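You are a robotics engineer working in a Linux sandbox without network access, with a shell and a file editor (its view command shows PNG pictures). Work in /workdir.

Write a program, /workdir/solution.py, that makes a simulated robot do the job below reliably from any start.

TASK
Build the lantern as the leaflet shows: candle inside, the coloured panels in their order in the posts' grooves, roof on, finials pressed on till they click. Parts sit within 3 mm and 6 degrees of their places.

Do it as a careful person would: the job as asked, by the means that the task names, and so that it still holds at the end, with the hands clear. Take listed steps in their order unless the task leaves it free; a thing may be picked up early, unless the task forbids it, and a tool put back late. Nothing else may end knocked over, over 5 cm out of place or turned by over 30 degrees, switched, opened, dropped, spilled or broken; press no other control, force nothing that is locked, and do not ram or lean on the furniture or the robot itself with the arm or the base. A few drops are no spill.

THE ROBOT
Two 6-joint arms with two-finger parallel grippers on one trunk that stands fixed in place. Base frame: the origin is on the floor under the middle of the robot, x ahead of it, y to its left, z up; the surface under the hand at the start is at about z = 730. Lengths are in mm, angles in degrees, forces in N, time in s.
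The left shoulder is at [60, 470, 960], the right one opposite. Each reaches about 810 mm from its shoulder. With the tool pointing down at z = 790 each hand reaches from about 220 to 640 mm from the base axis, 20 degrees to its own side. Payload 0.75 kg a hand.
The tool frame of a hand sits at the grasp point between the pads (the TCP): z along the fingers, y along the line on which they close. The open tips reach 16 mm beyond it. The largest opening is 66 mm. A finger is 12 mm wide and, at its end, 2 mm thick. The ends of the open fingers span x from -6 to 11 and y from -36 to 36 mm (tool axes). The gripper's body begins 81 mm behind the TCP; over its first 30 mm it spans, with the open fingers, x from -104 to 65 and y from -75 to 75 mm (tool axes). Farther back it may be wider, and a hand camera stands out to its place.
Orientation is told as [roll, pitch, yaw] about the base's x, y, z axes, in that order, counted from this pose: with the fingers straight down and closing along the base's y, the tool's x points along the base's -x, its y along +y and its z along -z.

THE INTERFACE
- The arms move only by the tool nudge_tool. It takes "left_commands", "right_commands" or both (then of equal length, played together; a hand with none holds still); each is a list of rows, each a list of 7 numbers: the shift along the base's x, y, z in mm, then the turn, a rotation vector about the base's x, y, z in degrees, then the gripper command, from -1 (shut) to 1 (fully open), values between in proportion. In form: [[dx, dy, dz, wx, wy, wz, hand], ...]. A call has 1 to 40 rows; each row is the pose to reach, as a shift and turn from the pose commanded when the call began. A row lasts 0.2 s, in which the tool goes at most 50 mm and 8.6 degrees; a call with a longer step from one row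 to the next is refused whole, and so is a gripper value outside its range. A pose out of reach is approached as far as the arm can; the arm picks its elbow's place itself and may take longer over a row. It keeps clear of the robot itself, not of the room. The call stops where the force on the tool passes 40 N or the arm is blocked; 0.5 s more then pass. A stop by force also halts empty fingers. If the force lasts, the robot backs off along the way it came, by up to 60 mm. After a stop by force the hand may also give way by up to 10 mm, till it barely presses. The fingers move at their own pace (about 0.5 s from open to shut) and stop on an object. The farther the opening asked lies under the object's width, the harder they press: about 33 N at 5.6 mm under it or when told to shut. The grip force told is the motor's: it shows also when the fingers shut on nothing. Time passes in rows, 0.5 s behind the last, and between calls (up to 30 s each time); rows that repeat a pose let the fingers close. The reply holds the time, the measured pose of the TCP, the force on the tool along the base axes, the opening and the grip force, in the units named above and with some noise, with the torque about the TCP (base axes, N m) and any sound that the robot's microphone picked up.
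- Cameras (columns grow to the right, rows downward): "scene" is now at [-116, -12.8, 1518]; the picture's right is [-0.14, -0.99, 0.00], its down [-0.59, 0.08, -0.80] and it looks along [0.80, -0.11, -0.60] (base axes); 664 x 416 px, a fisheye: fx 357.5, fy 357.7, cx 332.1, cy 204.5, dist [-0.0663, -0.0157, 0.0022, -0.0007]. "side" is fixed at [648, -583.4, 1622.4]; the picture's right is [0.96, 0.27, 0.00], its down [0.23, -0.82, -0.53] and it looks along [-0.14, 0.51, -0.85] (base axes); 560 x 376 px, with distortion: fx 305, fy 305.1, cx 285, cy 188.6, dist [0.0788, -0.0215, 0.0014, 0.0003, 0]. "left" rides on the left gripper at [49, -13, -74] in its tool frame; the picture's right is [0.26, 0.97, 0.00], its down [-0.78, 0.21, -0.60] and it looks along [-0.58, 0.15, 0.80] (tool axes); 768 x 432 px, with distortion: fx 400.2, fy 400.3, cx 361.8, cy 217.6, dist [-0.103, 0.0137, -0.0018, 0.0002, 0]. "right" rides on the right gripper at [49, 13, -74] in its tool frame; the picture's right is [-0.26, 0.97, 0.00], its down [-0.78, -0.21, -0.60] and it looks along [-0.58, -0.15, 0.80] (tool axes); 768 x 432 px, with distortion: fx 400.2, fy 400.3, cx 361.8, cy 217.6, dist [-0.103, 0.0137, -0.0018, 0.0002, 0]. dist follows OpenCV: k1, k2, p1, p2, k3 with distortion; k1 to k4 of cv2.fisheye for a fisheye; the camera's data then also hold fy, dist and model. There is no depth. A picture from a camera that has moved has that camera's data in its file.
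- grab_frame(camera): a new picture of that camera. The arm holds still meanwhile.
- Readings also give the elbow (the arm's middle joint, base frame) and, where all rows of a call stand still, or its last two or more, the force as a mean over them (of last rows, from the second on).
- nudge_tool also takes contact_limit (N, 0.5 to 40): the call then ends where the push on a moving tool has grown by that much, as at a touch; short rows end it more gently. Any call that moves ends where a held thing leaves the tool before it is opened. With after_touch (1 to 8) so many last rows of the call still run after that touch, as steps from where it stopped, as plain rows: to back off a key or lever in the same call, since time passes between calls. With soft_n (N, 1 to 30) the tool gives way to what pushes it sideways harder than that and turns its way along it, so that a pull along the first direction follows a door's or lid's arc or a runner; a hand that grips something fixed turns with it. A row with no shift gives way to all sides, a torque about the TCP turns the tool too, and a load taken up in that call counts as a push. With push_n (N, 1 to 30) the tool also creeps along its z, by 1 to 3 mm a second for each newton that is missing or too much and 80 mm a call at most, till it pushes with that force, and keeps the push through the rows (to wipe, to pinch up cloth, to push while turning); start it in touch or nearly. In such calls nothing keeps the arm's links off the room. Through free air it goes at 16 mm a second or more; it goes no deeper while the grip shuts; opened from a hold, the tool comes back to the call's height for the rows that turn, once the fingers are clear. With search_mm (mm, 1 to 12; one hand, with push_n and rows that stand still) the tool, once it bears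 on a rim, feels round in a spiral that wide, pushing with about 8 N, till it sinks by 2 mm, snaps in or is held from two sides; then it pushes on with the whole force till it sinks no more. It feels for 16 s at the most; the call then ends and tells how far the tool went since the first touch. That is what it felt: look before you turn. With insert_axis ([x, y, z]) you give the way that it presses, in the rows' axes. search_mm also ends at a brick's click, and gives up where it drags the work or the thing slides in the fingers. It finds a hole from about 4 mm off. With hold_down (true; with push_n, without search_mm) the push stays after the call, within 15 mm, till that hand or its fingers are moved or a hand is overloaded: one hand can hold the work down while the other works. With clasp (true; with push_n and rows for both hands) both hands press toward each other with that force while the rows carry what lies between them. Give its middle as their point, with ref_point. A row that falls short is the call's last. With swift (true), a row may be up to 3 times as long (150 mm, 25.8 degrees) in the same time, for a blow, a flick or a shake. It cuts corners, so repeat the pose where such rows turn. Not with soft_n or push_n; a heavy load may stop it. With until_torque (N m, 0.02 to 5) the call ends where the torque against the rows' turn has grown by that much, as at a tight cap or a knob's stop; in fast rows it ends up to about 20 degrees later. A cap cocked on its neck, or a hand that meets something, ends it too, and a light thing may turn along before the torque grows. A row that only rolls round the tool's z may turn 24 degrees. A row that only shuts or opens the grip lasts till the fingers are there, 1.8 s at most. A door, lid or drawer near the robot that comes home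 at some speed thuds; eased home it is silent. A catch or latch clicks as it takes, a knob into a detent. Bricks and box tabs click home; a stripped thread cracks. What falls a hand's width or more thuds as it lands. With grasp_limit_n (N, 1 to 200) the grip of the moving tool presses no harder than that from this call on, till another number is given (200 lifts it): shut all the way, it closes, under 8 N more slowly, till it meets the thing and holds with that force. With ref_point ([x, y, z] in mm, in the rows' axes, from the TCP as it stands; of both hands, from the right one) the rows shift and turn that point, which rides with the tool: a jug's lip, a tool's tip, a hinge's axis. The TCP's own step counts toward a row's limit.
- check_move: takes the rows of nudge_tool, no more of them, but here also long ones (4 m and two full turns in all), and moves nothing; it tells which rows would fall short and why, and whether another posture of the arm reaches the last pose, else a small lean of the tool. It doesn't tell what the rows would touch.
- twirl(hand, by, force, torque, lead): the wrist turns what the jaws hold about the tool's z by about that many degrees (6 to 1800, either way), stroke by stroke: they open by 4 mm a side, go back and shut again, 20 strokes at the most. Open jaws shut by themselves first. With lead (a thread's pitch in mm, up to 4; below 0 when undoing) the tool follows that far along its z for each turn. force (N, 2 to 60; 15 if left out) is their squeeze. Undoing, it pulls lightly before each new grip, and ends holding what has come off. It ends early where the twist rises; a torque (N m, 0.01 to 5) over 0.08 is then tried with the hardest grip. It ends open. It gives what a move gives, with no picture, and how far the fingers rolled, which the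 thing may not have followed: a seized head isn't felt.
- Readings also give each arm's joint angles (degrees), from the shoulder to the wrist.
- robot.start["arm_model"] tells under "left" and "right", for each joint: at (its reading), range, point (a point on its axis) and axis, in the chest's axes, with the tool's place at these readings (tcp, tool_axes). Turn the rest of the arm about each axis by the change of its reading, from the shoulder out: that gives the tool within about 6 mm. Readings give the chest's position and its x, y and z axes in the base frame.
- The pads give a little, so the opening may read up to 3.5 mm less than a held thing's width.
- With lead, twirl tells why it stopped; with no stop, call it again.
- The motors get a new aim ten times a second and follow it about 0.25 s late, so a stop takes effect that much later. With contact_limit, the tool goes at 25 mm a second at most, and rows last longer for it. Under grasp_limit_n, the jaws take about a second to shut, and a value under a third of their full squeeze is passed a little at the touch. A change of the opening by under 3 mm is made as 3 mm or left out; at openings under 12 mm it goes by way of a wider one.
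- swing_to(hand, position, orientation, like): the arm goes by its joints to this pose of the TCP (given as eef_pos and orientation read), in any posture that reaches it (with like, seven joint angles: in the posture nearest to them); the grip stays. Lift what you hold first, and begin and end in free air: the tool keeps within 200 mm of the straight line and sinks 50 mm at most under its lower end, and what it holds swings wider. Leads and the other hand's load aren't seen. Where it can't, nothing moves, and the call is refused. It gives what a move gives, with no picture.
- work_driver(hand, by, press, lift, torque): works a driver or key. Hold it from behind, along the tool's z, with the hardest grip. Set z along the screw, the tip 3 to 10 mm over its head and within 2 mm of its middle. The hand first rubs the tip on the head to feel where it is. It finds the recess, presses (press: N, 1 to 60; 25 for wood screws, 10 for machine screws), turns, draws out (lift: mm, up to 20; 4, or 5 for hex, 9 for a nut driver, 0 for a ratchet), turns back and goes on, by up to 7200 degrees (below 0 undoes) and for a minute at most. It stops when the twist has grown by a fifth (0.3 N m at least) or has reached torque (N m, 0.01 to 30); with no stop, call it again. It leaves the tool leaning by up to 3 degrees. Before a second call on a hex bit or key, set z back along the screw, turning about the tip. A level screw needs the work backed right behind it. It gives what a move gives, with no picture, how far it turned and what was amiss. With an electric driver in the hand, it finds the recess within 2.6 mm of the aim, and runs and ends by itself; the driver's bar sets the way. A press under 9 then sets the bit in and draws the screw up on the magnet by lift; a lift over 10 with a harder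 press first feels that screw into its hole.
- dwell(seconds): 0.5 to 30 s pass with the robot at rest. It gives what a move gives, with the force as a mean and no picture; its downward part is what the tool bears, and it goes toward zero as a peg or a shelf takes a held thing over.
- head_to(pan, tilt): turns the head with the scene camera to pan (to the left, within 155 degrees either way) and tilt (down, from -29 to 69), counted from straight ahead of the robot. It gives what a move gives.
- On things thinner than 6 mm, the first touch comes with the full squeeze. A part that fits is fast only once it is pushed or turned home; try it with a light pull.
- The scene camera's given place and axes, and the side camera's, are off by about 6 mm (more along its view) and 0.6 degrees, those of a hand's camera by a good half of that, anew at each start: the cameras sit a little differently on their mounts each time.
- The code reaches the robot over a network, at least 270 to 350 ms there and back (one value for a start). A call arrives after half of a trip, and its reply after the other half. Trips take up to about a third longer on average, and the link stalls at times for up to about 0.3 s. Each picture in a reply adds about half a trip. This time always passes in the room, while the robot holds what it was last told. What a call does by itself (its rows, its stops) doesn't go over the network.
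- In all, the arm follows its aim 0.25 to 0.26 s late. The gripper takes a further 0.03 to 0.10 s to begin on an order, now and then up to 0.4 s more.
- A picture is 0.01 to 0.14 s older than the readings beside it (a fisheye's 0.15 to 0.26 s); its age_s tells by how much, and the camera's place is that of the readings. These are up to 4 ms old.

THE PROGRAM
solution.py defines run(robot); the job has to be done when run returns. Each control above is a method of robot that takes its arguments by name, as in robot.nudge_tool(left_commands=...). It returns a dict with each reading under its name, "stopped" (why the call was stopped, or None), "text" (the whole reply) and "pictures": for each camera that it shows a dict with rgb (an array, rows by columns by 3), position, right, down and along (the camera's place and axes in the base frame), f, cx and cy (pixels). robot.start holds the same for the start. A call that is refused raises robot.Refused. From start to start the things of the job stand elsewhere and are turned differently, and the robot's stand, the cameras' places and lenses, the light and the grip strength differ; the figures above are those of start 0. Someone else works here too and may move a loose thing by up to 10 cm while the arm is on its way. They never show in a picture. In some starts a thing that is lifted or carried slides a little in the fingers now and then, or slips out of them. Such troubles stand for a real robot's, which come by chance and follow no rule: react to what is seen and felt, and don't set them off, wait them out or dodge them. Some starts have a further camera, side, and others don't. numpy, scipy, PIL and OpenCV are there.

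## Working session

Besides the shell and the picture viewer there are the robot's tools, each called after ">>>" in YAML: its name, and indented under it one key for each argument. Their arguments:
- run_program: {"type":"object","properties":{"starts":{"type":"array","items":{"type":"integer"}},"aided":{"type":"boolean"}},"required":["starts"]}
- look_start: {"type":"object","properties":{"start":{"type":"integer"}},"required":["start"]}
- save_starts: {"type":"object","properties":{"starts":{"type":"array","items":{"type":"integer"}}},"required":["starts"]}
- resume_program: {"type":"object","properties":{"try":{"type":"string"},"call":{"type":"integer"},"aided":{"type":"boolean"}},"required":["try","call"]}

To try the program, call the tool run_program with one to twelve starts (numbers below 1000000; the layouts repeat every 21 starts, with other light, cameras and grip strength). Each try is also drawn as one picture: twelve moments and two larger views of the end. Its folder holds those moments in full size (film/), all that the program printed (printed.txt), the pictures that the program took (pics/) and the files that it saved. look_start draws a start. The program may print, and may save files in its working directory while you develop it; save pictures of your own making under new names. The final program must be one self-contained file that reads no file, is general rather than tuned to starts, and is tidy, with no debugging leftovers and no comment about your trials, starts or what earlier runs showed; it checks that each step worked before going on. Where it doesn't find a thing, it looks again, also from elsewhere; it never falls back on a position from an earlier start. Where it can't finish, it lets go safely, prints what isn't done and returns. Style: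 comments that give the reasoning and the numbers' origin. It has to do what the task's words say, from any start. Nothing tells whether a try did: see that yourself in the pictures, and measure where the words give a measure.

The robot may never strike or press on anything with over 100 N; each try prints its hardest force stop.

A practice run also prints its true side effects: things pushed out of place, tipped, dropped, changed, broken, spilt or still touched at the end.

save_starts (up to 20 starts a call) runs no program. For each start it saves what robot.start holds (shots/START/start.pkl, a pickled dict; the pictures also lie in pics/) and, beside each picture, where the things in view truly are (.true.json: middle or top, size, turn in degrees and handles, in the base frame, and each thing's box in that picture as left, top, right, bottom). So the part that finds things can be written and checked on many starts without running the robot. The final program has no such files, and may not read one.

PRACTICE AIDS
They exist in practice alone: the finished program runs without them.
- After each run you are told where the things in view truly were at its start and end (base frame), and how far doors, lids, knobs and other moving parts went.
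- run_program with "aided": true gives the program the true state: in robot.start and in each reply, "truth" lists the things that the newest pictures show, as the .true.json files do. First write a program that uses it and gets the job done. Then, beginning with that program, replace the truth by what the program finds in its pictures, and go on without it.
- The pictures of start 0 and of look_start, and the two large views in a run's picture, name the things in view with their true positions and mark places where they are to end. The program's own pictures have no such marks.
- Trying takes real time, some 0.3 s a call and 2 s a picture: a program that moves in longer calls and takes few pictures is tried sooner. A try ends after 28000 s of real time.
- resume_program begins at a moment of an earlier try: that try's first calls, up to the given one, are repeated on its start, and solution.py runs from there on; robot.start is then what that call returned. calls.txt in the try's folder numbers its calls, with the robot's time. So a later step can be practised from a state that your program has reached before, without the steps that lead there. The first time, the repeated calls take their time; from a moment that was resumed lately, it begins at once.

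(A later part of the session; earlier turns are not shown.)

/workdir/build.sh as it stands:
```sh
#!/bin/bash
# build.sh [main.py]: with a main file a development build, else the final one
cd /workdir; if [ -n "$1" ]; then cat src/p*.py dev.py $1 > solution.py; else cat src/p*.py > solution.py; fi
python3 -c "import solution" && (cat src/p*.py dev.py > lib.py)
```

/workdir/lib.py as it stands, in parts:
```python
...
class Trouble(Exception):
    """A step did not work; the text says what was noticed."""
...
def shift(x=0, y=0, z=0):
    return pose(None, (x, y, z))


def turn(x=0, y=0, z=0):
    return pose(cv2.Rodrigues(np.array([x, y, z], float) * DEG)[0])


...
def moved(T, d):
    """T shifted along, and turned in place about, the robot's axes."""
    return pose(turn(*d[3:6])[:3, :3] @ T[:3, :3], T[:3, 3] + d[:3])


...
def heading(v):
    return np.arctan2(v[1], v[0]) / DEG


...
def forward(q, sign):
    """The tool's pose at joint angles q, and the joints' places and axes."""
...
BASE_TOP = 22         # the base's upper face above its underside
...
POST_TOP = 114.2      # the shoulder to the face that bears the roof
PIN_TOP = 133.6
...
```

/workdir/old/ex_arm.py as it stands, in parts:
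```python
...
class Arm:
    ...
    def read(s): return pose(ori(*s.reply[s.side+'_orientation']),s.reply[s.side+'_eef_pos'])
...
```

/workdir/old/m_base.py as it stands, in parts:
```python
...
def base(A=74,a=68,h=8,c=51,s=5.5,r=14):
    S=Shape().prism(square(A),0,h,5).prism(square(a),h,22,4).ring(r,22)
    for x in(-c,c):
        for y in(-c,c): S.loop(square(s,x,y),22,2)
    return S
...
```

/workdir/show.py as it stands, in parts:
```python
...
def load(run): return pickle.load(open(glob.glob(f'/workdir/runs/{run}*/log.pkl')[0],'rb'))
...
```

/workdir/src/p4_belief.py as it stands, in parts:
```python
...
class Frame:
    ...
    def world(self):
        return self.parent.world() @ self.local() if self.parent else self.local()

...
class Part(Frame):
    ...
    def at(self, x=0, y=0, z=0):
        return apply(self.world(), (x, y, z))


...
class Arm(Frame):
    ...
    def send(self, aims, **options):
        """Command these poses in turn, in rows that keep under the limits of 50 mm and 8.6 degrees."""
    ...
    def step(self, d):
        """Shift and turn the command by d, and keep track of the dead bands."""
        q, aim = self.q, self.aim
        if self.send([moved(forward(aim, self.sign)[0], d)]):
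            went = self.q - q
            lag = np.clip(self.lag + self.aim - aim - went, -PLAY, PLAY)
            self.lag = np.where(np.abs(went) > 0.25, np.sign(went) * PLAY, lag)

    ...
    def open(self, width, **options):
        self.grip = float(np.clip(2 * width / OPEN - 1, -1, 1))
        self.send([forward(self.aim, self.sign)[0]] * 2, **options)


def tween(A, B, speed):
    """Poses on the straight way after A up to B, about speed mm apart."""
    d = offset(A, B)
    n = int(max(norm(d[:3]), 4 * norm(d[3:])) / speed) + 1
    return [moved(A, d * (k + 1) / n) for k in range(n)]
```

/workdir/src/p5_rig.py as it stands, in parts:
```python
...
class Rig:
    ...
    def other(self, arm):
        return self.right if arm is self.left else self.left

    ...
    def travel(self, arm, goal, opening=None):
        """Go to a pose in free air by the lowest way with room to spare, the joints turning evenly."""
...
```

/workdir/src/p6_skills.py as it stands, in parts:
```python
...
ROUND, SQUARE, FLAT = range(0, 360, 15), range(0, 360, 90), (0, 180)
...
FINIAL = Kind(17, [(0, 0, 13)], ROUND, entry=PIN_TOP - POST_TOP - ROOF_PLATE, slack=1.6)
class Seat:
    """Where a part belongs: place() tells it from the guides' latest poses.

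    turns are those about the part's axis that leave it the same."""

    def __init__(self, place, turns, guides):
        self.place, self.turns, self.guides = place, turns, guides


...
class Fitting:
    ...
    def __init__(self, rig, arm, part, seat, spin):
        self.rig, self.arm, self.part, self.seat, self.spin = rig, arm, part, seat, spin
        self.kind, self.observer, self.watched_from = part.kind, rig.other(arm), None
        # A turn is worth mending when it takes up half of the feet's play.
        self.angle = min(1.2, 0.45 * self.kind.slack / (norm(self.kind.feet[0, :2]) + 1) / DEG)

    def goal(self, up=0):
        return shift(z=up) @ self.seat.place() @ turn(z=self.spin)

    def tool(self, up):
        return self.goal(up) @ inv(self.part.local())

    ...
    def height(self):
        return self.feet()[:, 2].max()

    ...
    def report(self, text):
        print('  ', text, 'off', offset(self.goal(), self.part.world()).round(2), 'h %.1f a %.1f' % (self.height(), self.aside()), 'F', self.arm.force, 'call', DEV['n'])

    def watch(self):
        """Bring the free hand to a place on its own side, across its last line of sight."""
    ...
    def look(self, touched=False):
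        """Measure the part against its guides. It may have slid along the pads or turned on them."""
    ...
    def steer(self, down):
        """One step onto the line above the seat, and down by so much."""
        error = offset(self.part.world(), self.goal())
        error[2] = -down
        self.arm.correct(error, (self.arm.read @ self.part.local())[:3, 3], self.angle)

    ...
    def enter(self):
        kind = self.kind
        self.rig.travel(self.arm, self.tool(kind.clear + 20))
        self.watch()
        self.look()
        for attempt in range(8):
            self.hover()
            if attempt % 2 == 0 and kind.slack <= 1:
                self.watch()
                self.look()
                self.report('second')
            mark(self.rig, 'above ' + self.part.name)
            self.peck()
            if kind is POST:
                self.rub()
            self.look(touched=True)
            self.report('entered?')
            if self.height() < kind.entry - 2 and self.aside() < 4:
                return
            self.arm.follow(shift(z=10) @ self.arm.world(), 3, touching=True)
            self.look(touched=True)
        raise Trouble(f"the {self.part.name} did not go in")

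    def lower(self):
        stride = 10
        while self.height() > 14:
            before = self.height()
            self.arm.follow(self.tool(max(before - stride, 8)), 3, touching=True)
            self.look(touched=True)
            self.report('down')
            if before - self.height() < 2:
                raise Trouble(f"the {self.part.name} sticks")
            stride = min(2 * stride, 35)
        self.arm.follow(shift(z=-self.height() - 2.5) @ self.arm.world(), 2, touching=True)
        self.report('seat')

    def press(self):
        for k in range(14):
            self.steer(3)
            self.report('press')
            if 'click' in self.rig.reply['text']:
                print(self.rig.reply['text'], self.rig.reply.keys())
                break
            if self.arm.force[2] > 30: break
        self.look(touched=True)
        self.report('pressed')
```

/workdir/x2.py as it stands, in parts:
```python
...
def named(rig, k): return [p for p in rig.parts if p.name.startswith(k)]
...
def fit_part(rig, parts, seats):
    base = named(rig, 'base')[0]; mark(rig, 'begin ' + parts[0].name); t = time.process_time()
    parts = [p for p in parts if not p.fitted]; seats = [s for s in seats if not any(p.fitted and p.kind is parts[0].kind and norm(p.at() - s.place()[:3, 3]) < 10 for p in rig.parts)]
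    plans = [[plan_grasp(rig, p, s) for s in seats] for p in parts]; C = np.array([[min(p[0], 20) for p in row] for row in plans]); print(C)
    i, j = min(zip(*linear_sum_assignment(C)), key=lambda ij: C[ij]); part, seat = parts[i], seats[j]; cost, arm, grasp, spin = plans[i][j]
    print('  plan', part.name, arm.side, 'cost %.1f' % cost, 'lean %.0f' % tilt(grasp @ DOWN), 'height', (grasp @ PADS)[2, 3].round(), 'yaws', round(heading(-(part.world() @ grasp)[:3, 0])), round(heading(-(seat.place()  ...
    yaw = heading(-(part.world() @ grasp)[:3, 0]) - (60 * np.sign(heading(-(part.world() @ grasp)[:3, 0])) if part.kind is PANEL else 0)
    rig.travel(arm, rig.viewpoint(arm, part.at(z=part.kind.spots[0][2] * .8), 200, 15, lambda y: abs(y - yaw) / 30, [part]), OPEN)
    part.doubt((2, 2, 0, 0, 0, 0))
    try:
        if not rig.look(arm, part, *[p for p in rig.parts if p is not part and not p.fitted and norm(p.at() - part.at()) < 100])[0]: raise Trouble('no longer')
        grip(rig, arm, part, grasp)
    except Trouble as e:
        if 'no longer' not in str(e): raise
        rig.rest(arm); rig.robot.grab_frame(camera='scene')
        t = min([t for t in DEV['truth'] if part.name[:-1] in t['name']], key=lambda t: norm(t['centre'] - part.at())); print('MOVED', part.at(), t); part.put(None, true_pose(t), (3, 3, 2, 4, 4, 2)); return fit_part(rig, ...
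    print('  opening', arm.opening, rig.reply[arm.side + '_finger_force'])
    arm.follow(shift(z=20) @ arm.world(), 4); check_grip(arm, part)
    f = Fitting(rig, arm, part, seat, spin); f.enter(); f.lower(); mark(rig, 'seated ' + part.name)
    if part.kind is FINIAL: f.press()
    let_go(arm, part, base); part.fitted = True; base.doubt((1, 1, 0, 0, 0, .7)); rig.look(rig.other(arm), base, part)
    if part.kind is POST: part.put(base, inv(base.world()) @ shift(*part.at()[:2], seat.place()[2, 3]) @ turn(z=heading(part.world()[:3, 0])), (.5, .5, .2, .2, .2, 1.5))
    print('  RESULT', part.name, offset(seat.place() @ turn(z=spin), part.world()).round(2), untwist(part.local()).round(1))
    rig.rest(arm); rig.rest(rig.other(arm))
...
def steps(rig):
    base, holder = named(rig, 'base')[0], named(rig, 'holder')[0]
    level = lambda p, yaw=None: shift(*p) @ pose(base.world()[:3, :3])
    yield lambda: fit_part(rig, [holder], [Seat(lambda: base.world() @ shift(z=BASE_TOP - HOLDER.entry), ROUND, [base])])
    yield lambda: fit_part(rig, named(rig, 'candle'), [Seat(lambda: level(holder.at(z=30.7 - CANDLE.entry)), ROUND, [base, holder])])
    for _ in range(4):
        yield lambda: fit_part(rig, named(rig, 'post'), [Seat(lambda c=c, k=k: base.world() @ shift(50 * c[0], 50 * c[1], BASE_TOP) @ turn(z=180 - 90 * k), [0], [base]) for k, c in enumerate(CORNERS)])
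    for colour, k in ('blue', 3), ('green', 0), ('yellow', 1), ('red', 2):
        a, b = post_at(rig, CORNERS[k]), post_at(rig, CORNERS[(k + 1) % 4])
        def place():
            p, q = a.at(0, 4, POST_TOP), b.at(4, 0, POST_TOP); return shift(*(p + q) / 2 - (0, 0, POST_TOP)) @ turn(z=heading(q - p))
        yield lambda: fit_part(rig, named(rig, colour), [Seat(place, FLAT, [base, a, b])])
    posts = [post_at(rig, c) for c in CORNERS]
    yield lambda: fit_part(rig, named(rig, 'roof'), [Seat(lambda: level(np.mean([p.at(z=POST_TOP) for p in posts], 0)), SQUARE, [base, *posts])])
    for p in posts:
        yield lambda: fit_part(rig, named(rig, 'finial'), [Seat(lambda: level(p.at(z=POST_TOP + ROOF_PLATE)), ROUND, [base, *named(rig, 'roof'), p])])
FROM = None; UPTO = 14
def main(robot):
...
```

View /workdir/v/a.png

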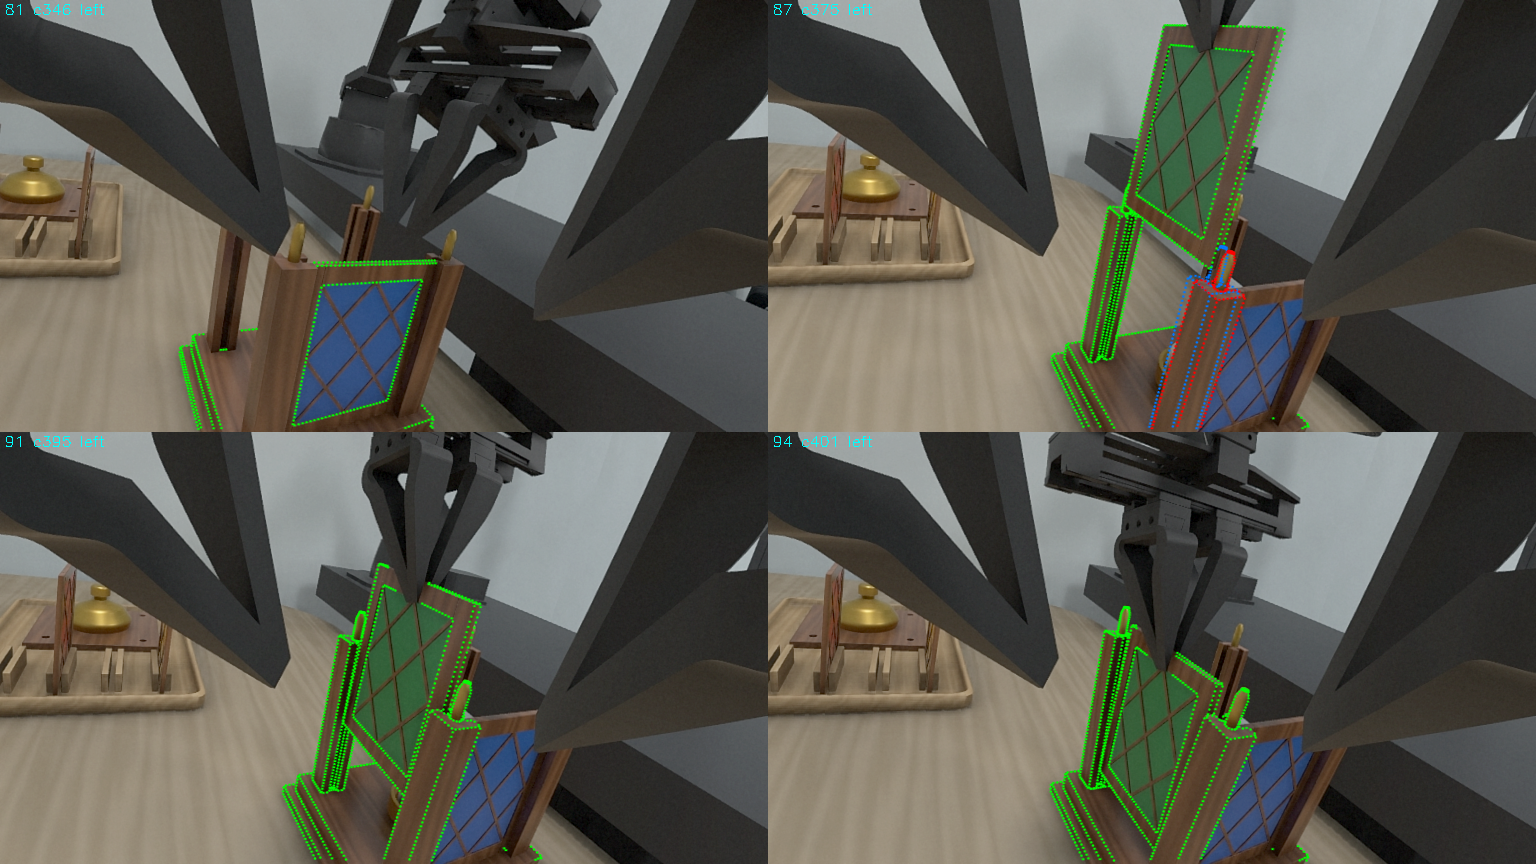

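```bash
cd /workdir; python show.py 019 88 91 92 94 -n 2 -k 2 -b 250,110,630,432 -r; python - <<'E'
from lib import *
from show import load
L=load('019')
for i in (81,84,87,88,89,90,91,92,93,94):
    p=L['pics'][i]
    print(i,p['n'])
    for t in p['truth'] or []:
        if t['centre'][0]<400 and abs(t['centre'][1])<100 and ('post' in t['name'] or 'panel' in t['name'] or 'base' in t['name']): print('   ',t['name'],t['centre'],t['yaw'],t.get('tilt'),t['foot_top_z'])
E
```

```text
81 346
    lantern base [313.0, -9.0, 741.0] -89.0 0 [730.0, 752.0]
    grooved post [261.0, 40.0, 812.0] -89.0 0 [739.0, 886.0]
    grooved post [363.0, -57.0, 813.0] 91.0 0 [739.0, 886.0]
    grooved post [264.0, -59.0, 812.0] 1.0 0 [739.0, 886.0]
    grooved post [361.0, 42.0, 812.0] -178.0 0 [739.0, 886.0]
    blue panel [311.0, 41.0, 808.0] -178.0 0 [752.0, 865.0]
84 365
    lantern base [313.0, -9.0, 741.0] -89.0 0 [730.0, 752.0]
    grooved post [261.0, 40.0, 812.0] -89.0 0 [739.0, 886.0]
    grooved post [363.0, -57.0, 813.0] 91.0 0 [739.0, 886.0]
    grooved post [264.0, -59.0, 812.0] 1.0 0 [739.0, 886.0]
    green panel [363.0, -6.0, 967.0] -89.0 1 [909.0, 1024.0]
    grooved post [361.0, 42.0, 812.0] -178.0 0 [739.0, 886.0]
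    blue panel [311.0, 41.0, 808.0] -178.0 0 [752.0, 865.0]
87 375
    lantern base [313.0, -9.0, 741.0] -89.0 0 [730.0, 752.0]
    grooved post [261.0, 40.0, 812.0] -89.0 0 [739.0, 886.0]
    grooved post [363.0, -58.0, 813.0] 91.0 1 [739.0, 886.0]
    grooved post [264.0, -59.0, 812.0] 1.0 0 [739.0, 886.0]
    green panel [364.0, -11.0, 929.0] -88.0 0 [873.0, 986.0]
    grooved post [361.0, 42.0, 812.0] -178.0 0 [739.0, 886.0]
    blue panel [311.0, 41.0, 808.0] -178.0 0 [752.0, 865.0]
88 389
    lantern base [313.0, -9.0, 741.0] -89.0 0 [730.0, 752.0]
    grooved post [261.0, 40.0, 812.0] -89.0 0 [739.0, 886.0]
    grooved post [363.0, -59.0, 813.0] 91.0 1 [739.0, 886.0]
    grooved post [264.0, -59.0, 812.0] 1.0 0 [739.0, 886.0]
    green panel [362.0, -10.0, 919.0] -89.0 0 [862.0, 976.0]
    grooved post [361.0, 42.0, 812.0] -178.0 0 [739.0, 886.0]
    blue panel [311.0, 41.0, 808.0] -178.0 0 [752.0, 865.0]
89 391
    lantern base [313.0, -9.0, 741.0] -89.0 0 [730.0, 752.0]
    grooved post [261.0, 40.0, 812.0] -89.0 0 [739.0, 886.0]
    grooved post [363.0, -58.0, 813.0] 91.0 1 [739.0, 886.0]
    grooved post [264.0, -59.0, 812.0] 1.0 0 [739.0, 886.0]
    green panel [362.0, -10.0, 911.0] -89.0 0 [855.0, 968.0]
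    grooved post [361.0, 42.0, 812.0] -178.0 0 [739.0, 886.0]
    blue panel [311.0, 41.0, 808.0] -178.0 0 [752.0, 865.0]
90 393
    lantern base [313.0, -9.0, 741.0] -89.0 0 [730.0, 752.0]
    grooved post [261.0, 40.0, 812.0] -89.0 0 [739.0, 886.0]
    grooved post [363.0, -58.0, 813.0] 91.0 1 [739.0, 886.0]
    grooved post [264.0, -59.0, 812.0] 1.0 0 [739.0, 886.0]
    green panel [362.0, -10.0, 896.0] -88.0 0 [839.0, 952.0]
    grooved post [361.0, 42.0, 812.0] -178.0 0 [739.0, 886.0]
    blue panel [311.0, 41.0, 808.0] -178.0 0 [752.0, 865.0]
91 395
    lantern base [313.0, -9.0, 741.0] -89.0 0 [730.0, 752.0]
    grooved post [261.0, 40.0, 812.0] -89.0 0 [739.0, 886.0]
    grooved post [363.0, -60.0, 813.0] 91.0 2 [739.0, 887.0]
    grooved post [264.0, -59.0, 812.0] 1.0 0 [739.0, 886.0]
    green panel [361.0, -11.0, 864.0] -89.0 0 [808.0, 921.0]
    grooved post [361.0, 42.0, 813.0] -179.0 1 [739.0, 886.0]
    blue panel [311.0, 41.0, 808.0] -178.0 0 [752.0, 865.0]
92 397
    lantern base [313.0, -9.0, 741.0] -89.0 0 [730.0, 752.0]
    grooved post [261.0, 40.0, 812.0] -89.0 0 [739.0, 886.0]
    grooved post [363.0, -65.0, 813.0] 91.0 6 [739.0, 887.0]
    grooved post [264.0, -59.0, 812.0] 1.0 0 [739.0, 886.0]
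    green panel [360.0, -12.0, 835.0] -88.0 0 [778.0, 892.0]
    grooved post [362.0, 42.0, 813.0] 180.0 0 [739.0, 886.0]
    blue panel [311.0, 41.0, 808.0] -179.0 0 [752.0, 865.0]
93 399
    lantern base [313.0, -10.0, 741.0] -89.0 0 [730.0, 752.0]
    grooved post [262.0, 42.0, 813.0] -90.0 2 [739.0, 887.0]
    grooved post [362.0, -66.0, 813.0] 91.0 6 [739.0, 887.0]
    grooved post [264.0, -60.0, 812.0] 0.0 0 [739.0, 886.0]
    green panel [360.0, -12.0, 823.0] -88.0 1 [766.0, 880.0]
    grooved post [362.0, 45.0, 813.0] -180.0 3 [739.0, 887.0]
    blue panel [311.0, 43.0, 808.0] -178.0 3 [752.0, 865.0]
94 401
    lantern base [313.0, -10.0, 741.0] -89.0 0 [730.0, 752.0]
    grooved post [262.0, 43.0, 813.0] -89.0 3 [739.0, 887.0]
    grooved post [362.0, -65.0, 813.0] 91.0 5 [739.0, 887.0]
    grooved post [264.0, -60.0, 812.0] 0.0 0 [739.0, 886.0]
    green panel [360.0, -12.0, 823.0] -88.0 1 [766.0, 879.0]
    grooved post [362.0, 46.0, 813.0] -179.0 4 [739.0, 887.0]
    blue panel [311.0, 44.0, 808.0] -178.0 4 [752.0, 865.0]
```

View /workdir/v/a.png

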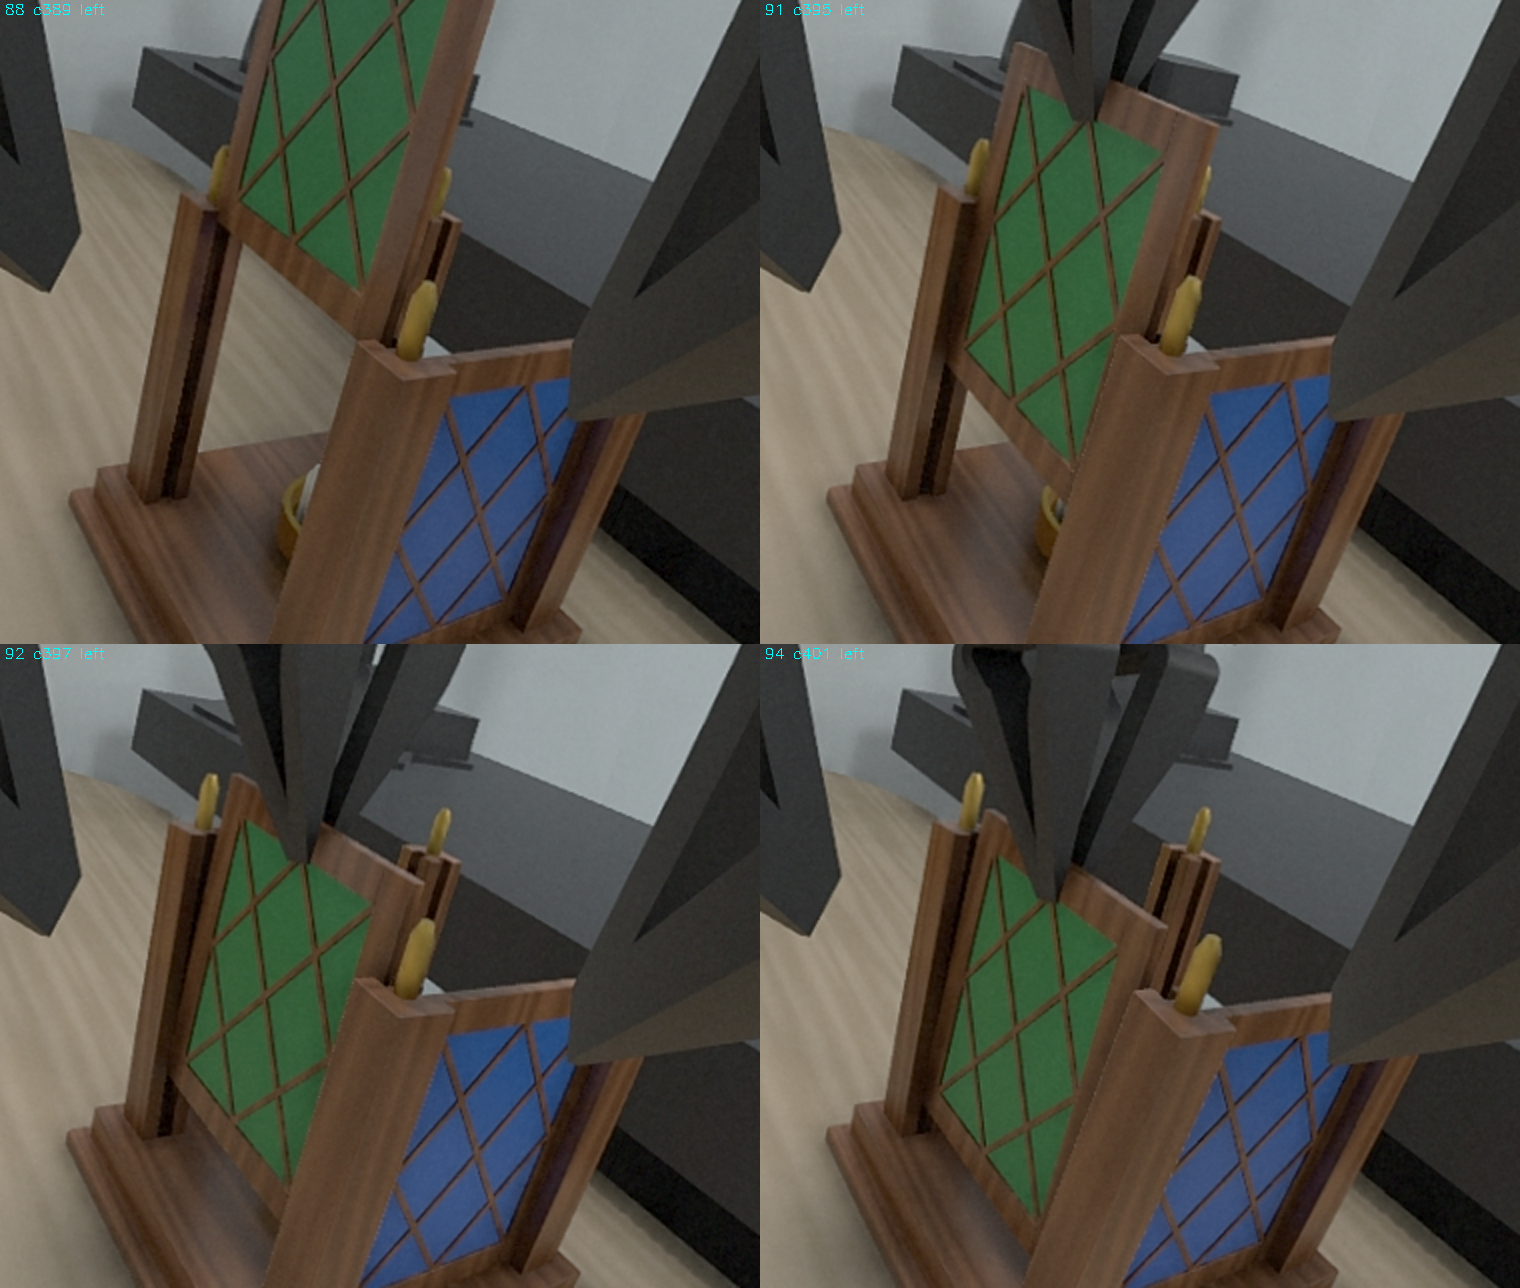

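```bash
cd /workdir
python - <<'E'
import re
s=open('src/p6_skills.py').read()
s=s.replace('''    """Where a part belongs: place() tells it from the guides' latest poses.

    turns are those about the part's axis that leave it the same."""

    def __init__(self, place, turns, guides):
        self.place, self.turns, self.guides = place, turns, guides
''','''    """Where a part belongs. place() tells it from the guides' latest poses; mouth() is the
    same, but under the guides' upper ends, which wobble.

    turns are those about the part's axis that leave it the same."""

    def __init__(self, place, turns, guides, mouth=None):
        self.place, self.turns, self.guides, self.mouth = place, turns, guides, mouth or place
''')
s=s.replace('''        self.kind, self.observer, self.watched_from = part.kind, rig.other(arm), None
''','''        self.kind, self.observer, self.watched_from = part.kind, rig.other(arm), None
        self.target = seat.mouth
''')
s=s.replace("return shift(z=up) @ self.seat.place() @ turn(z=self.spin)","return shift(z=up) @ self.target() @ turn(z=self.spin)")
a=s.index('    def lower(self):'); b=s.index('    def press(self):')
s=s[:a]+'''    def lower(self, to=0):
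        """Down the seat's own line: following a post that the part pushes over would push it farther."""
        self.target = self.seat.place
        looked, stalls = self.height(), 0
        while self.height() > to + 4:
            before = self.height()
            stride = np.clip((before - to) / 3, 3, 9)
            self.steer(stride)
            stalled = before - self.height() < 0.35 * stride
            if stalled or looked - self.height() > 25:
                self.look(touched=True)
                looked = self.height()
            stalls += stalled
            self.report('down')
            if stalls > 3:
                raise Trouble(f"the {self.part.name} sticks")
        self.steer(self.height() - to + 2)
        self.report('seat')

'''+s[b:]
s=s.replace('''        self.rig.travel(self.arm, self.tool(kind.clear + 20))
        self.watch()
        self.look()
''','''        self.rig.travel(self.arm, self.tool(kind.clear + 20))
        self.watch()
        self.look(touched=True)
''')
open('src/p6_skills.py','w').write(s)
s=open('src/p4_belief.py').read()
s=s.replace("        if self.send([moved(forward(aim, self.sign)[0], d)]):","        if self.send(tween(forward(aim, self.sign)[0], moved(forward(aim, self.sign)[0], d), 5)):")
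open('src/p4_belief.py','w').write(s)
s=open('x2.py').read()
s=s.replace('''        def place():
            p, q = a.at(0, 4, POST_TOP), b.at(4, 0, POST_TOP); return shift(*(p + q) / 2 - (0, 0, POST_TOP)) @ turn(z=heading(q - p))
        yield lambda: fit_part(rig, named(rig, colour), [Seat(place, FLAT, [base, a, b])])''','''        def place(z=0):
            p, q = a.at(0, 4, z), b.at(4, 0, z); return shift(*(p + q) / 2 - (0, 0, z)) @ turn(z=heading(q - p))
        yield lambda: fit_part(rig, named(rig, colour), [Seat(place, FLAT, [base, a, b], lambda: place(POST_TOP))])''')
s=s.replace('''[Seat(lambda: level(np.mean([p.at(z=POST_TOP) for p in posts], 0)), SQUARE, [base, *posts])]''','''[Seat(lambda: base.world() @ shift(z=BASE_TOP + POST_TOP), SQUARE, [base, *posts], lambda: level(np.mean([p.at(z=PIN_TOP) for p in posts], 0) - (0, 0, PIN_TOP - POST_TOP)))]''')
s=s.replace("f.enter(); f.lower(); mark","f.enter(); part.kind is FINIAL or f.lower(); mark")
s=s.replace("FROM = None; UPTO = 14","FROM = ('019_start0', 348, 7); UPTO = 11")
open('x2.py','w').write(s)
E
./build.sh x2.py
```

```text
(no output)
```

>>> resume_program:
  try: "019_start0"
  call: 348
  aided: true

```text
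start 0: the program ran to its end; ended at 1015 s after 240 calls; force stops 0; side effects: lantern finial0 is still touched; picture: runs/020_start0/film.png
truly, at the start (base frame, mm): lantern base middle [564.0, -75.0, 741.0], turned -90.0 degrees; candle holder middle [498.0, 263.0, 751.0], turned -90.0 degrees; battery candle middle [498.0, 193.0, 754.0], turned -90.0 degrees; grooved post middle [593.0, 253.0, 812.0], turned -90.0 degrees; red panel middle [558.0, -277.0, 792.0], turned -90.0 degrees; grooved post middle [593.0, 193.0, 812.0], turned 0.0 degrees; yellow panel middle [470.0, -277.0, 792.0], turned -90.0 degrees; grooved post middle [593.0, 133.0, 812.0], turned 0.0 degrees; green panel middle [602.0, -277.0, 792.0], turned -90.0 degrees; grooved post middle [593.0, 73.0, 812.0], turned -90.0 degrees; blue panel middle [514.0, -277.0, 792.0], turned -90.0 degrees; domed roof middle [538.0, -417.0, 766.0], turned -90.0 degrees; brass finial middle [473.0, 123.0, 751.0], turned -90.0 degrees; brass finial middle [473.0, 68.0, 751.0], turned -90.0 degrees; brass finial middle [525.0, 123.0, 751.0], turned -90.0 degrees; brass finial middle [525.0, 68.0, 751.0], turned -90.0 degrees
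truly, at the end (base frame, mm): lantern base middle [313.0, -9.0, 741.0], turned -89.0 degrees; candle holder middle [312.0, -8.0, 753.0], turned -180.0 degrees; battery candle middle [312.0, -7.0, 779.0], turned -14.0 degrees; grooved post middle [261.0, 40.0, 812.0], turned -89.0 degrees; red panel middle [262.0, -10.0, 808.0], turned -88.0 degrees; grooved post middle [364.0, -57.0, 813.0], turned 89.0 degrees; yellow panel middle [314.0, -58.0, 808.0], turned -178.0 degrees; grooved post middle [264.0, -60.0, 812.0], turned 1.0 degrees; green panel middle [363.0, -7.0, 808.0], turned -87.0 degrees; grooved post middle [361.0, 42.0, 813.0], turned -180.0 degrees; blue panel middle [311.0, 41.0, 808.0], turned -178.0 degrees; domed roof middle [312.0, -8.0, 897.0], turned 2.0 degrees; brass finial middle [365.0, 41.0, 921.0], turned -103.0 degrees; brass finial middle [471.0, 69.0, 751.0], turned -90.0 degrees; brass finial middle [523.0, 124.0, 751.0], turned -90.0 degrees; brass finial middle [523.0, 69.0, 751.0], turned -90.0 degrees
 0.9] call 561
   down off [ 1.28 -0.28  6.35  0.31 -0.32  0.03] h 6.9 a 1.3 F [5.5 8.9 0. ] call 562
   down off [ 0.24 -0.59  2.97  0.22 -0.29  0.02] h 3.4 a 0.7 F [4.5 7.7 0.5] call 563
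   seat off [ 0.21  0.92  0.37  0.67 -0.51  0.11] h 1.4 a 1.1 F [4.1 9.3 6.5] call 564
== call 564 t 962: seated roof0
   pic 42 base0: True found 0.72 surprise 0.4 n 109 move [-0.   0.2 -0.   0.  -0.  -0. ] [] 0.2s
   pic 42 roof0: True found 0.83 surprise 1.2 n 438 move [-0.7 -0.8 -0.2 -0.6  0.4  0.1] [] 0.2s
  RESULT roof0 [-0.56  0.16  0.31  0.04 -0.14  0.22] [ -0.6   0.2 136.5   0.   -0.1   0.2]
== call 570 t 974: begin finial0
[[1.  ]
 [1.52]
 [1.38]
 [1.77]]
  plan finial0 left cost 1.0 lean 0 height 13.0 yaws -45 -59 10.1s
   pic 43 finial0: True found 0.96 surprise 1.7 n 72 move [-2.5 -2.7  0.5 -0.2 -0.   0. ] [] 0.2s
   pic 43 finial1: True found 0.99 surprise 1.4 n 72 move [-1.5 -2.9  1.1 -0.1  0.1 -0. ] [] 0.1s
   pic 43 finial2: True found 0.97 surprise 1.1 n 72 move [-0.7 -0.6 -0.2 -0.2 -0.1  0.1] [] 0.1s
   pic 43 finial3: True found 1.00 surprise 0.9 n 72 move [-0.6 -1.9  0.8 -0.  -0.  -0. ] [] 0.1s
   pic 44 finial0: True found 0.96 surprise 1.3 n 55 move [-0.  -0.1  1.1  0.2 -0.3 -0. ] [] 0.1s
  opening 16.2 33.0
   pic 45 base0: not in view
   pic 45 roof0: True found 0.78 surprise 1.2 n 371 move [-0.5  0.   1.   0.1  0.2 -0. ] [] 0.2s
   pic 45 post3: not in view
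   pic 45 finial0: not in view
   pic 45 finial0: not in view
Traceback (most recent call last):
  File "solution.py", line 1240, in run
    try: main(Recorder(robot))
         ~~~~^^^^^^^^^^^^^^^^^
  File "solution.py", line 1324, in main
    step()
    ~~~~^^
  File "solution.py", line 1318, in <lambda>
    yield lambda: fit_part(rig, named(rig, 'finial'), [Seat(lambda: level(p.at(z=POST_TOP + ROOF_PLATE)), ROUND, [base, *named(rig, 'roof'), p])])
                  ~~~~~~~~^^^^^^^^^^^^^^^^^^^^^^^^^^^^^^^^^^^^^^^^^^^^^^^^^^^^^^^^^^^^^^^^^^^^^^^^^^^^^^^^^^^^^^^^^^^^^^^^^^^^^^^^^^^^^^^^^^^^^^^^
  File "solution.py", line 1296, in fit_part
    f = Fitting(rig, arm, part, seat, spin); f.enter(); part.kind is FINIAL or f.lower(); mark(rig, 'seated ' + part.name)
                                             ~~~~~~~^^
  File "solution.py", line 1118, in enter
    self.look(touched=True)
    ~~~~~~~~~^^^^^^^^^^^^^^
  File "solution.py", line 1066, in look
    raise Trouble(f"the {part.name} is not seen in the fingers")
<run_path>.Trouble: the finial0 is not seen in the fingers
cpu 39 s, 46 pictures
```

```bash
cd /workdir; grep -v "pic " runs/020_start0/printed.txt | grep -v aim | cut -c1-150 | awk 'NR>12' | head -110; python show.py 020 38 42 44 45 -n 2
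```

```text
   down off [-0.73 -0.28 91.54  0.2  -0.33 -0.25] h 91.7 a 1.0 F [6.9 9.6 1.9] call 384
   down off [-0.09  0.99 87.64  0.5  -0.53 -0.23] h 88.0 a 1.0 F [2.  3.  2.9] call 385
   down off [-0.14  0.38 79.09  0.01  0.04 -0.12] h 79.1 a 0.4 F [-6.5 -8.  -2.3] call 387
   down off [ 1.22  1.45 72.89  0.4  -0.16 -0.21] h 73.2 a 2.0 F [1.3 2.8 3. ] call 388
   down off [-0.04 -0.37 64.07  0.2  -0.06 -0.42] h 64.2 a 0.5 F [2.4 2.9 2.1] call 389
   down off [-1.07  0.33 54.49  0.21  0.13 -0.2 ] h 54.7 a 1.3 F [2.1 2.3 3.1] call 390
   down off [ 0.74 -0.14 44.29  0.04  0.17 -0.09] h 44.3 a 0.8 F [1.3 1.5 1.9] call 392
   down off [ 0.08 -1.07 35.38 -0.06  0.16 -0.22] h 35.4 a 1.1 F [0.8 2.3 2.3] call 393
   down off [ 0.23 -0.12 26.07 -0.07  0.16 -0.45] h 26.1 a 0.6 F [2.  2.5 2.5] call 394
   down off [ 0.08  1.26 18.74  0.18 -0.26 -1.6 ] h 18.9 a 1.9 F [1.7 1.8 2.5] call 396
   down off [-0.11 -0.63 11.6  -0.08  0.11 -0.  ] h 11.7 a 0.6 F [ 0.1 -0.5  1.5] call 397
   down off [ 0.21  0.25  8.59  0.01  0.01 -0.14] h 8.6 a 0.4 F [2.3 0.9 2.1] call 398
   down off [ 0.14  0.92  5.58  0.11 -0.09 -0.18] h 5.7 a 1.0 F [2.  1.9 3.4] call 399
   down off [-0.43  0.22  1.89  0.21 -0.09 -0.09] h 2.0 a 0.5 F [2.1 4.5 2.5] call 400
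   seat off [-0.01  0.12  0.39  0.31 -0.09 -0.1 ] h 0.6 a 0.1 F [1.1 2.1 6.6] call 401
== call 401 t 691: seated green0
  RESULT green0 [-0.21 -0.21 -0.18  0.01 -0.03 -0.13] [ 48.7  -1.1  22.2   0.1  -0.  -89.2]
== call 407 t 708: begin yellow0
[[0.32]]
  plan yellow0 right cost 0.3 lean 0 height 97.0 yaws 90 1 0.0s
  opening 3.0 33.3
   hover off [ -1.23   0.12 117.54  -0.08  -0.     0.15] h 117.5 a 1.3 F [0.9 2.5 2.9] call 430
   seen off [ -0.67  -0.69 117.28  -0.43  -0.01   0.27] h 117.3 a 1.1 F [0.9 2.5 2.9] call 431
   second off [ -0.66  -2.89 114.55  -0.76   0.39   0.43] h 114.9 a 3.3 F [0.1 0.7 2. ] call 433
== call 433 t 757: above yellow0
   push off [  1.01   1.   114.15   0.13   0.26   0.03] h 114.4 a 1.4 F [6.  9.2 2.3] call 436
   push off [  0.69   0.11 111.25   0.03   0.26   0.01] h 111.5 a 0.7 F [6.1 9.8 1.9] call 437
   push off [  0.2   -0.21 108.45   0.13   0.26  -0.  ] h 108.7 a 0.3 F [7.1 9.3 1.9] call 438
   entered? off [  0.73   0.54 108.87   0.02   0.23  -0.47] h 109.1 a 1.2 F [7.1 9.3 1.9] call 439
   down off [-0.9  -0.62 99.57  0.22  0.12 -0.51] h 99.7 a 1.4 F [6.3 9.  0.7] call 440
   down off [ 0.07  0.39 94.63  0.41 -0.29 -0.13] h 94.9 a 0.5 F [0.6 1.4 2.3] call 441
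   down off [ 0.19  0.34 86.03  0.5  -0.39  0.04] h 86.3 a 0.4 F [1.3 1.5 2.8] call 442
   down off [ 0.06  0.28 76.08  0.13 -0.01  0.15] h 76.1 a 0.4 F [1.4 2.  2.5] call 444
   down off [ 0.11 -0.12 67.91  0.13  0.18  0.12] h 68.1 a 0.2 F [0.5 1.7 3.1] call 445
   down off [-0.16 -0.56 58.81  0.13  0.18  0.09] h 59.0 a 0.6 F [1.9 2.2 2.7] call 446
   down off [ 0.8   0.02 49.93 -0.35  0.1  -0.06] h 50.0 a 0.8 F [1.6 1.  2.9] call 448
   down off [ 0.63 -0.61 41.14 -0.35  0.09 -0.09] h 41.2 a 0.9 F [2.2 2.  2.7] call 449
   down off [ 0.07 -0.36 32.04 -0.36  0.08 -0.12] h 32.1 a 0.5 F [1.3 1.7 2.3] call 450
   down off [-0.12 -0.82 22.67 -0.65 -0.03  0.06] h 22.7 a 0.9 F [1.8 2.3 2.6] call 452
   down off [-0.42  0.2  15.48 -0.15  0.05  0.03] h 15.5 a 0.5 F [0.8 1.2 2.4] call 453
   down off [ 0.12  0.09 10.3  -0.04  0.14  0.02] h 10.4 a 0.2 F [0.1 1.  2.7] call 454
   down off [ 0.13 -0.05  6.79 -0.05  0.03  0.  ] h 6.8 a 0.1 F [1.  1.5 3. ] call 455
   down off [ 0.25 -0.23  3.8  -0.15  0.13 -0.  ] h 3.9 a 0.3 F [0.6 0.3 1.9] call 456
   seat off [ 0.57  1.12  0.19 -0.05  0.03  0.09] h 0.2 a 1.3 F [1.4 1.6 9.2] call 457
== call 457 t 788: seated yellow0
  RESULT yellow0 [ 0.6   1.32 -0.02  0.22 -0.01 -0.16] [  0.6 -48.6  22.2  -0.1  -0.4 179.6]
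== call 463 t 803: begin red0
[[0.23]]
  plan red0 right cost 0.2 lean 0 height 97.0 yaws 90 91 0.0s
  opening 3.0 32.9
   hover off [ -1.18  -1.44 117.26  -0.51   0.08   0.24] h 117.7 a 2.0 F [ 4.7 11.7  2.8] call 492
   seen off [ -1.6   -0.83 117.53  -0.31   0.24   0.45] h 117.8 a 2.1 F [ 4.7 11.7  2.8] call 493
   second off [ -0.99  -2.32 118.25  -0.24   0.39   0.51] h 118.4 a 2.7 F [2.9 6.7 0.7] call 495
== call 495 t 862: above red0
   push off [ -0.13  -0.81 114.2   -0.06  -0.02   0.09] h 114.3 a 0.8 F [1.  2.9 3.1] call 498
   push off [ -0.63  -0.92 110.2   -0.06  -0.02   0.07] h 110.3 a 1.2 F [1.  2.2 3.5] call 499
   push off [ -0.02   0.07 107.4   -0.06  -0.02   0.06] h 107.5 a 0.1 F [-0.4 -0.3  1. ] call 500
   entered? off [ -0.01   0.62 107.42  -0.06   0.07   0.07] h 107.5 a 0.6 F [-0.4 -0.3  1. ] call 501
   down off [ 1.    1.31 99.7   0.14 -0.04  0.1 ] h 99.8 a 1.7 F [0.2 2.  3.1] call 502
   down off [ 0.01 -0.29 90.31  0.04  0.06  0.06] h 90.3 a 0.3 F [2.5 3.5 2.4] call 503
   down off [-0.5  -0.25 82.01  0.09  0.12 -0.08] h 82.1 a 0.6 F [0.5 2.5 3.1] call 505
   down off [-0.18  0.13 73.41  0.08  0.12 -0.11] h 73.5 a 0.3 F [1.  1.2 2.7] call 506
   down off [-0.05 -0.49 64.11  0.08  0.11 -0.14] h 64.2 a 0.5 F [0.7 1.8 3.5] call 507
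   down off [ 0.01  1.36 55.66  0.31  0.34 -0.49] h 55.9 a 1.4 F [1.4 2.  2.4] call 509
   down off [-0.2   0.56 46.95 -0.1   0.14 -0.21] h 47.0 a 0.7 F [0.9 1.7 2.3] call 510
   down off [-0.56 -0.16 37.75 -0.1   0.13 -0.05] h 37.8 a 0.6 F [0.2 2.6 1.8] call 511
   down off [-1.3  -0.75 28.58 -0.38  0.7  -0.13] h 28.9 a 1.6 F [0.9 2.  2.1] call 513
   down off [-0.37 -0.49 17.71  0.    0.07  0.32] h 17.7 a 0.8 F [1.4 3.6 2.4] call 514
   down off [ 0.35  0.48 13.3   0.1  -0.03  0.3 ] h 13.4 a 0.8 F [-0.2  1.4  2.4] call 515
   down off [ 0.47  0.26  9.7   0.1  -0.04  0.29] h 9.8 a 0.7 F [1.5 1.8 2.4] call 516
   down off [ 0.19  0.24  6.6   0.2  -0.04  0.28] h 6.8 a 0.5 F [0.7 1.7 2.8] call 517
   down off [ 0.86  1.94  3.3   0.69 -0.73  0.07] h 3.8 a 2.2 F [1.2 2.2 2.8] call 519
   seat off [-0.68  0.92 -0.06  0.51 -0.13  0.17] h 0.3 a 1.2 F [-4.1 -6.6  4.4] call 520
== call 520 t 892: seated red0
  RESULT red0 [-0.63  0.61  0.18 -0.06  0.55  0.19] [-51.6   0.8  22.6  -0.4   0.4 -89.6]
== call 526 t 908: begin roof0
[[0.08]]
  plan roof0 right cost 0.1 lean 0 height 54.0 yaws -15 76 0.1s
  opening 20.8 32.7
   hover off [ 1.    0.61 23.27 -0.04  0.04  0.28] h 23.3 a 1.5 F [ 6.6 10.7  0. ] call 552
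   seen off [-1.13  0.7  22.42 -0.29 -0.14  0.12] h 22.8 a 1.5 F [ 6.6 10.7  0. ] call 554
== call 554 t 950: above roof0
   push off [ 0.61 -0.02 19.9  -0.08 -0.12  0.13] h 20.1 a 0.7 F [ 6.5 11.3 -0.4] call 556
   push off [-0.29  0.38 16.73 -0.08 -0.11  0.12] h 16.9 a 0.6 F [ 5.9 10.5  1. ] call 557
   push off [-0.99 -1.13 11.68 -0.36 -0.01  0.1 ] h 12.0 a 1.6 F [ 7.  12.5  0.1] call 558
   entered? off [-1.32 -0.68 11.86 -0.41 -0.08  0.02] h 12.3 a 1.5 F [ 7.  12.5  0.1] call 560
   down off [ 1.05 -0.29  8.14  0.21 -0.3   0.04] h 8.6 a 1.1 F [4.5 9.4 0.9] call 561
   down off [ 1.28 -0.28  6.35  0.31 -0.32  0.03] h 6.9 a 1.3 F [5.5 8.9 0. ] call 562
   down off [ 0.24 -0.59  2.97  0.22 -0.29  0.02] h 3.4 a 0.7 F [4.5 7.7 0.5] call 563
   seat off [ 0.21  0.92  0.37  0.67 -0.51  0.11] h 1.4 a 1.1 F [4.1 9.3 6.5] call 564
== call 564 t 962: seated roof0
  RESULT roof0 [-0.56  0.16  0.31  0.04 -0.14  0.22] [ -0.6   0.2 136.5   0.   -0.1   0.2]
== call 570 t 974: begin finial0
[[1.  ]
 [1.52]
 [1.38]
 [1.77]]
  plan finial0 left cost 1.0 lean 0 height 13.0 yaws -45 -59 10.1s
  opening 16.2 33.0
Traceback (most recent call last):
  File "solution.py", line 1240, in run
    try: main(Recorder(robot))
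         ~~~~^^^^^^^^^^^^^^^^^
  File "solution.py", line 1324, in main
    step()
    ~~~~^^
  File "solution.py", line 1318, in <lambda>
    yield lambda: fit_part(rig, named(rig, 'finial'), [Seat(lambda: level(p.at(z=POST_TOP + ROOF_PLATE)), ROUND, [base, *named(rig, 'roof'), p])])
                  ~~~~~~~~^^^^^^^^^^^^^^^^^^^^^^^^^^^^^^^^^^^^^^^^^^^^^^^^^^^^^^^^^^^^^^^^^^^^^^^^^^^^^^^^^^^^^^^^^^^^^^^^^^^^^^^^^^^^^^^^^^^^^^^^
  File "solution.py", line 1296, in fit_part
```

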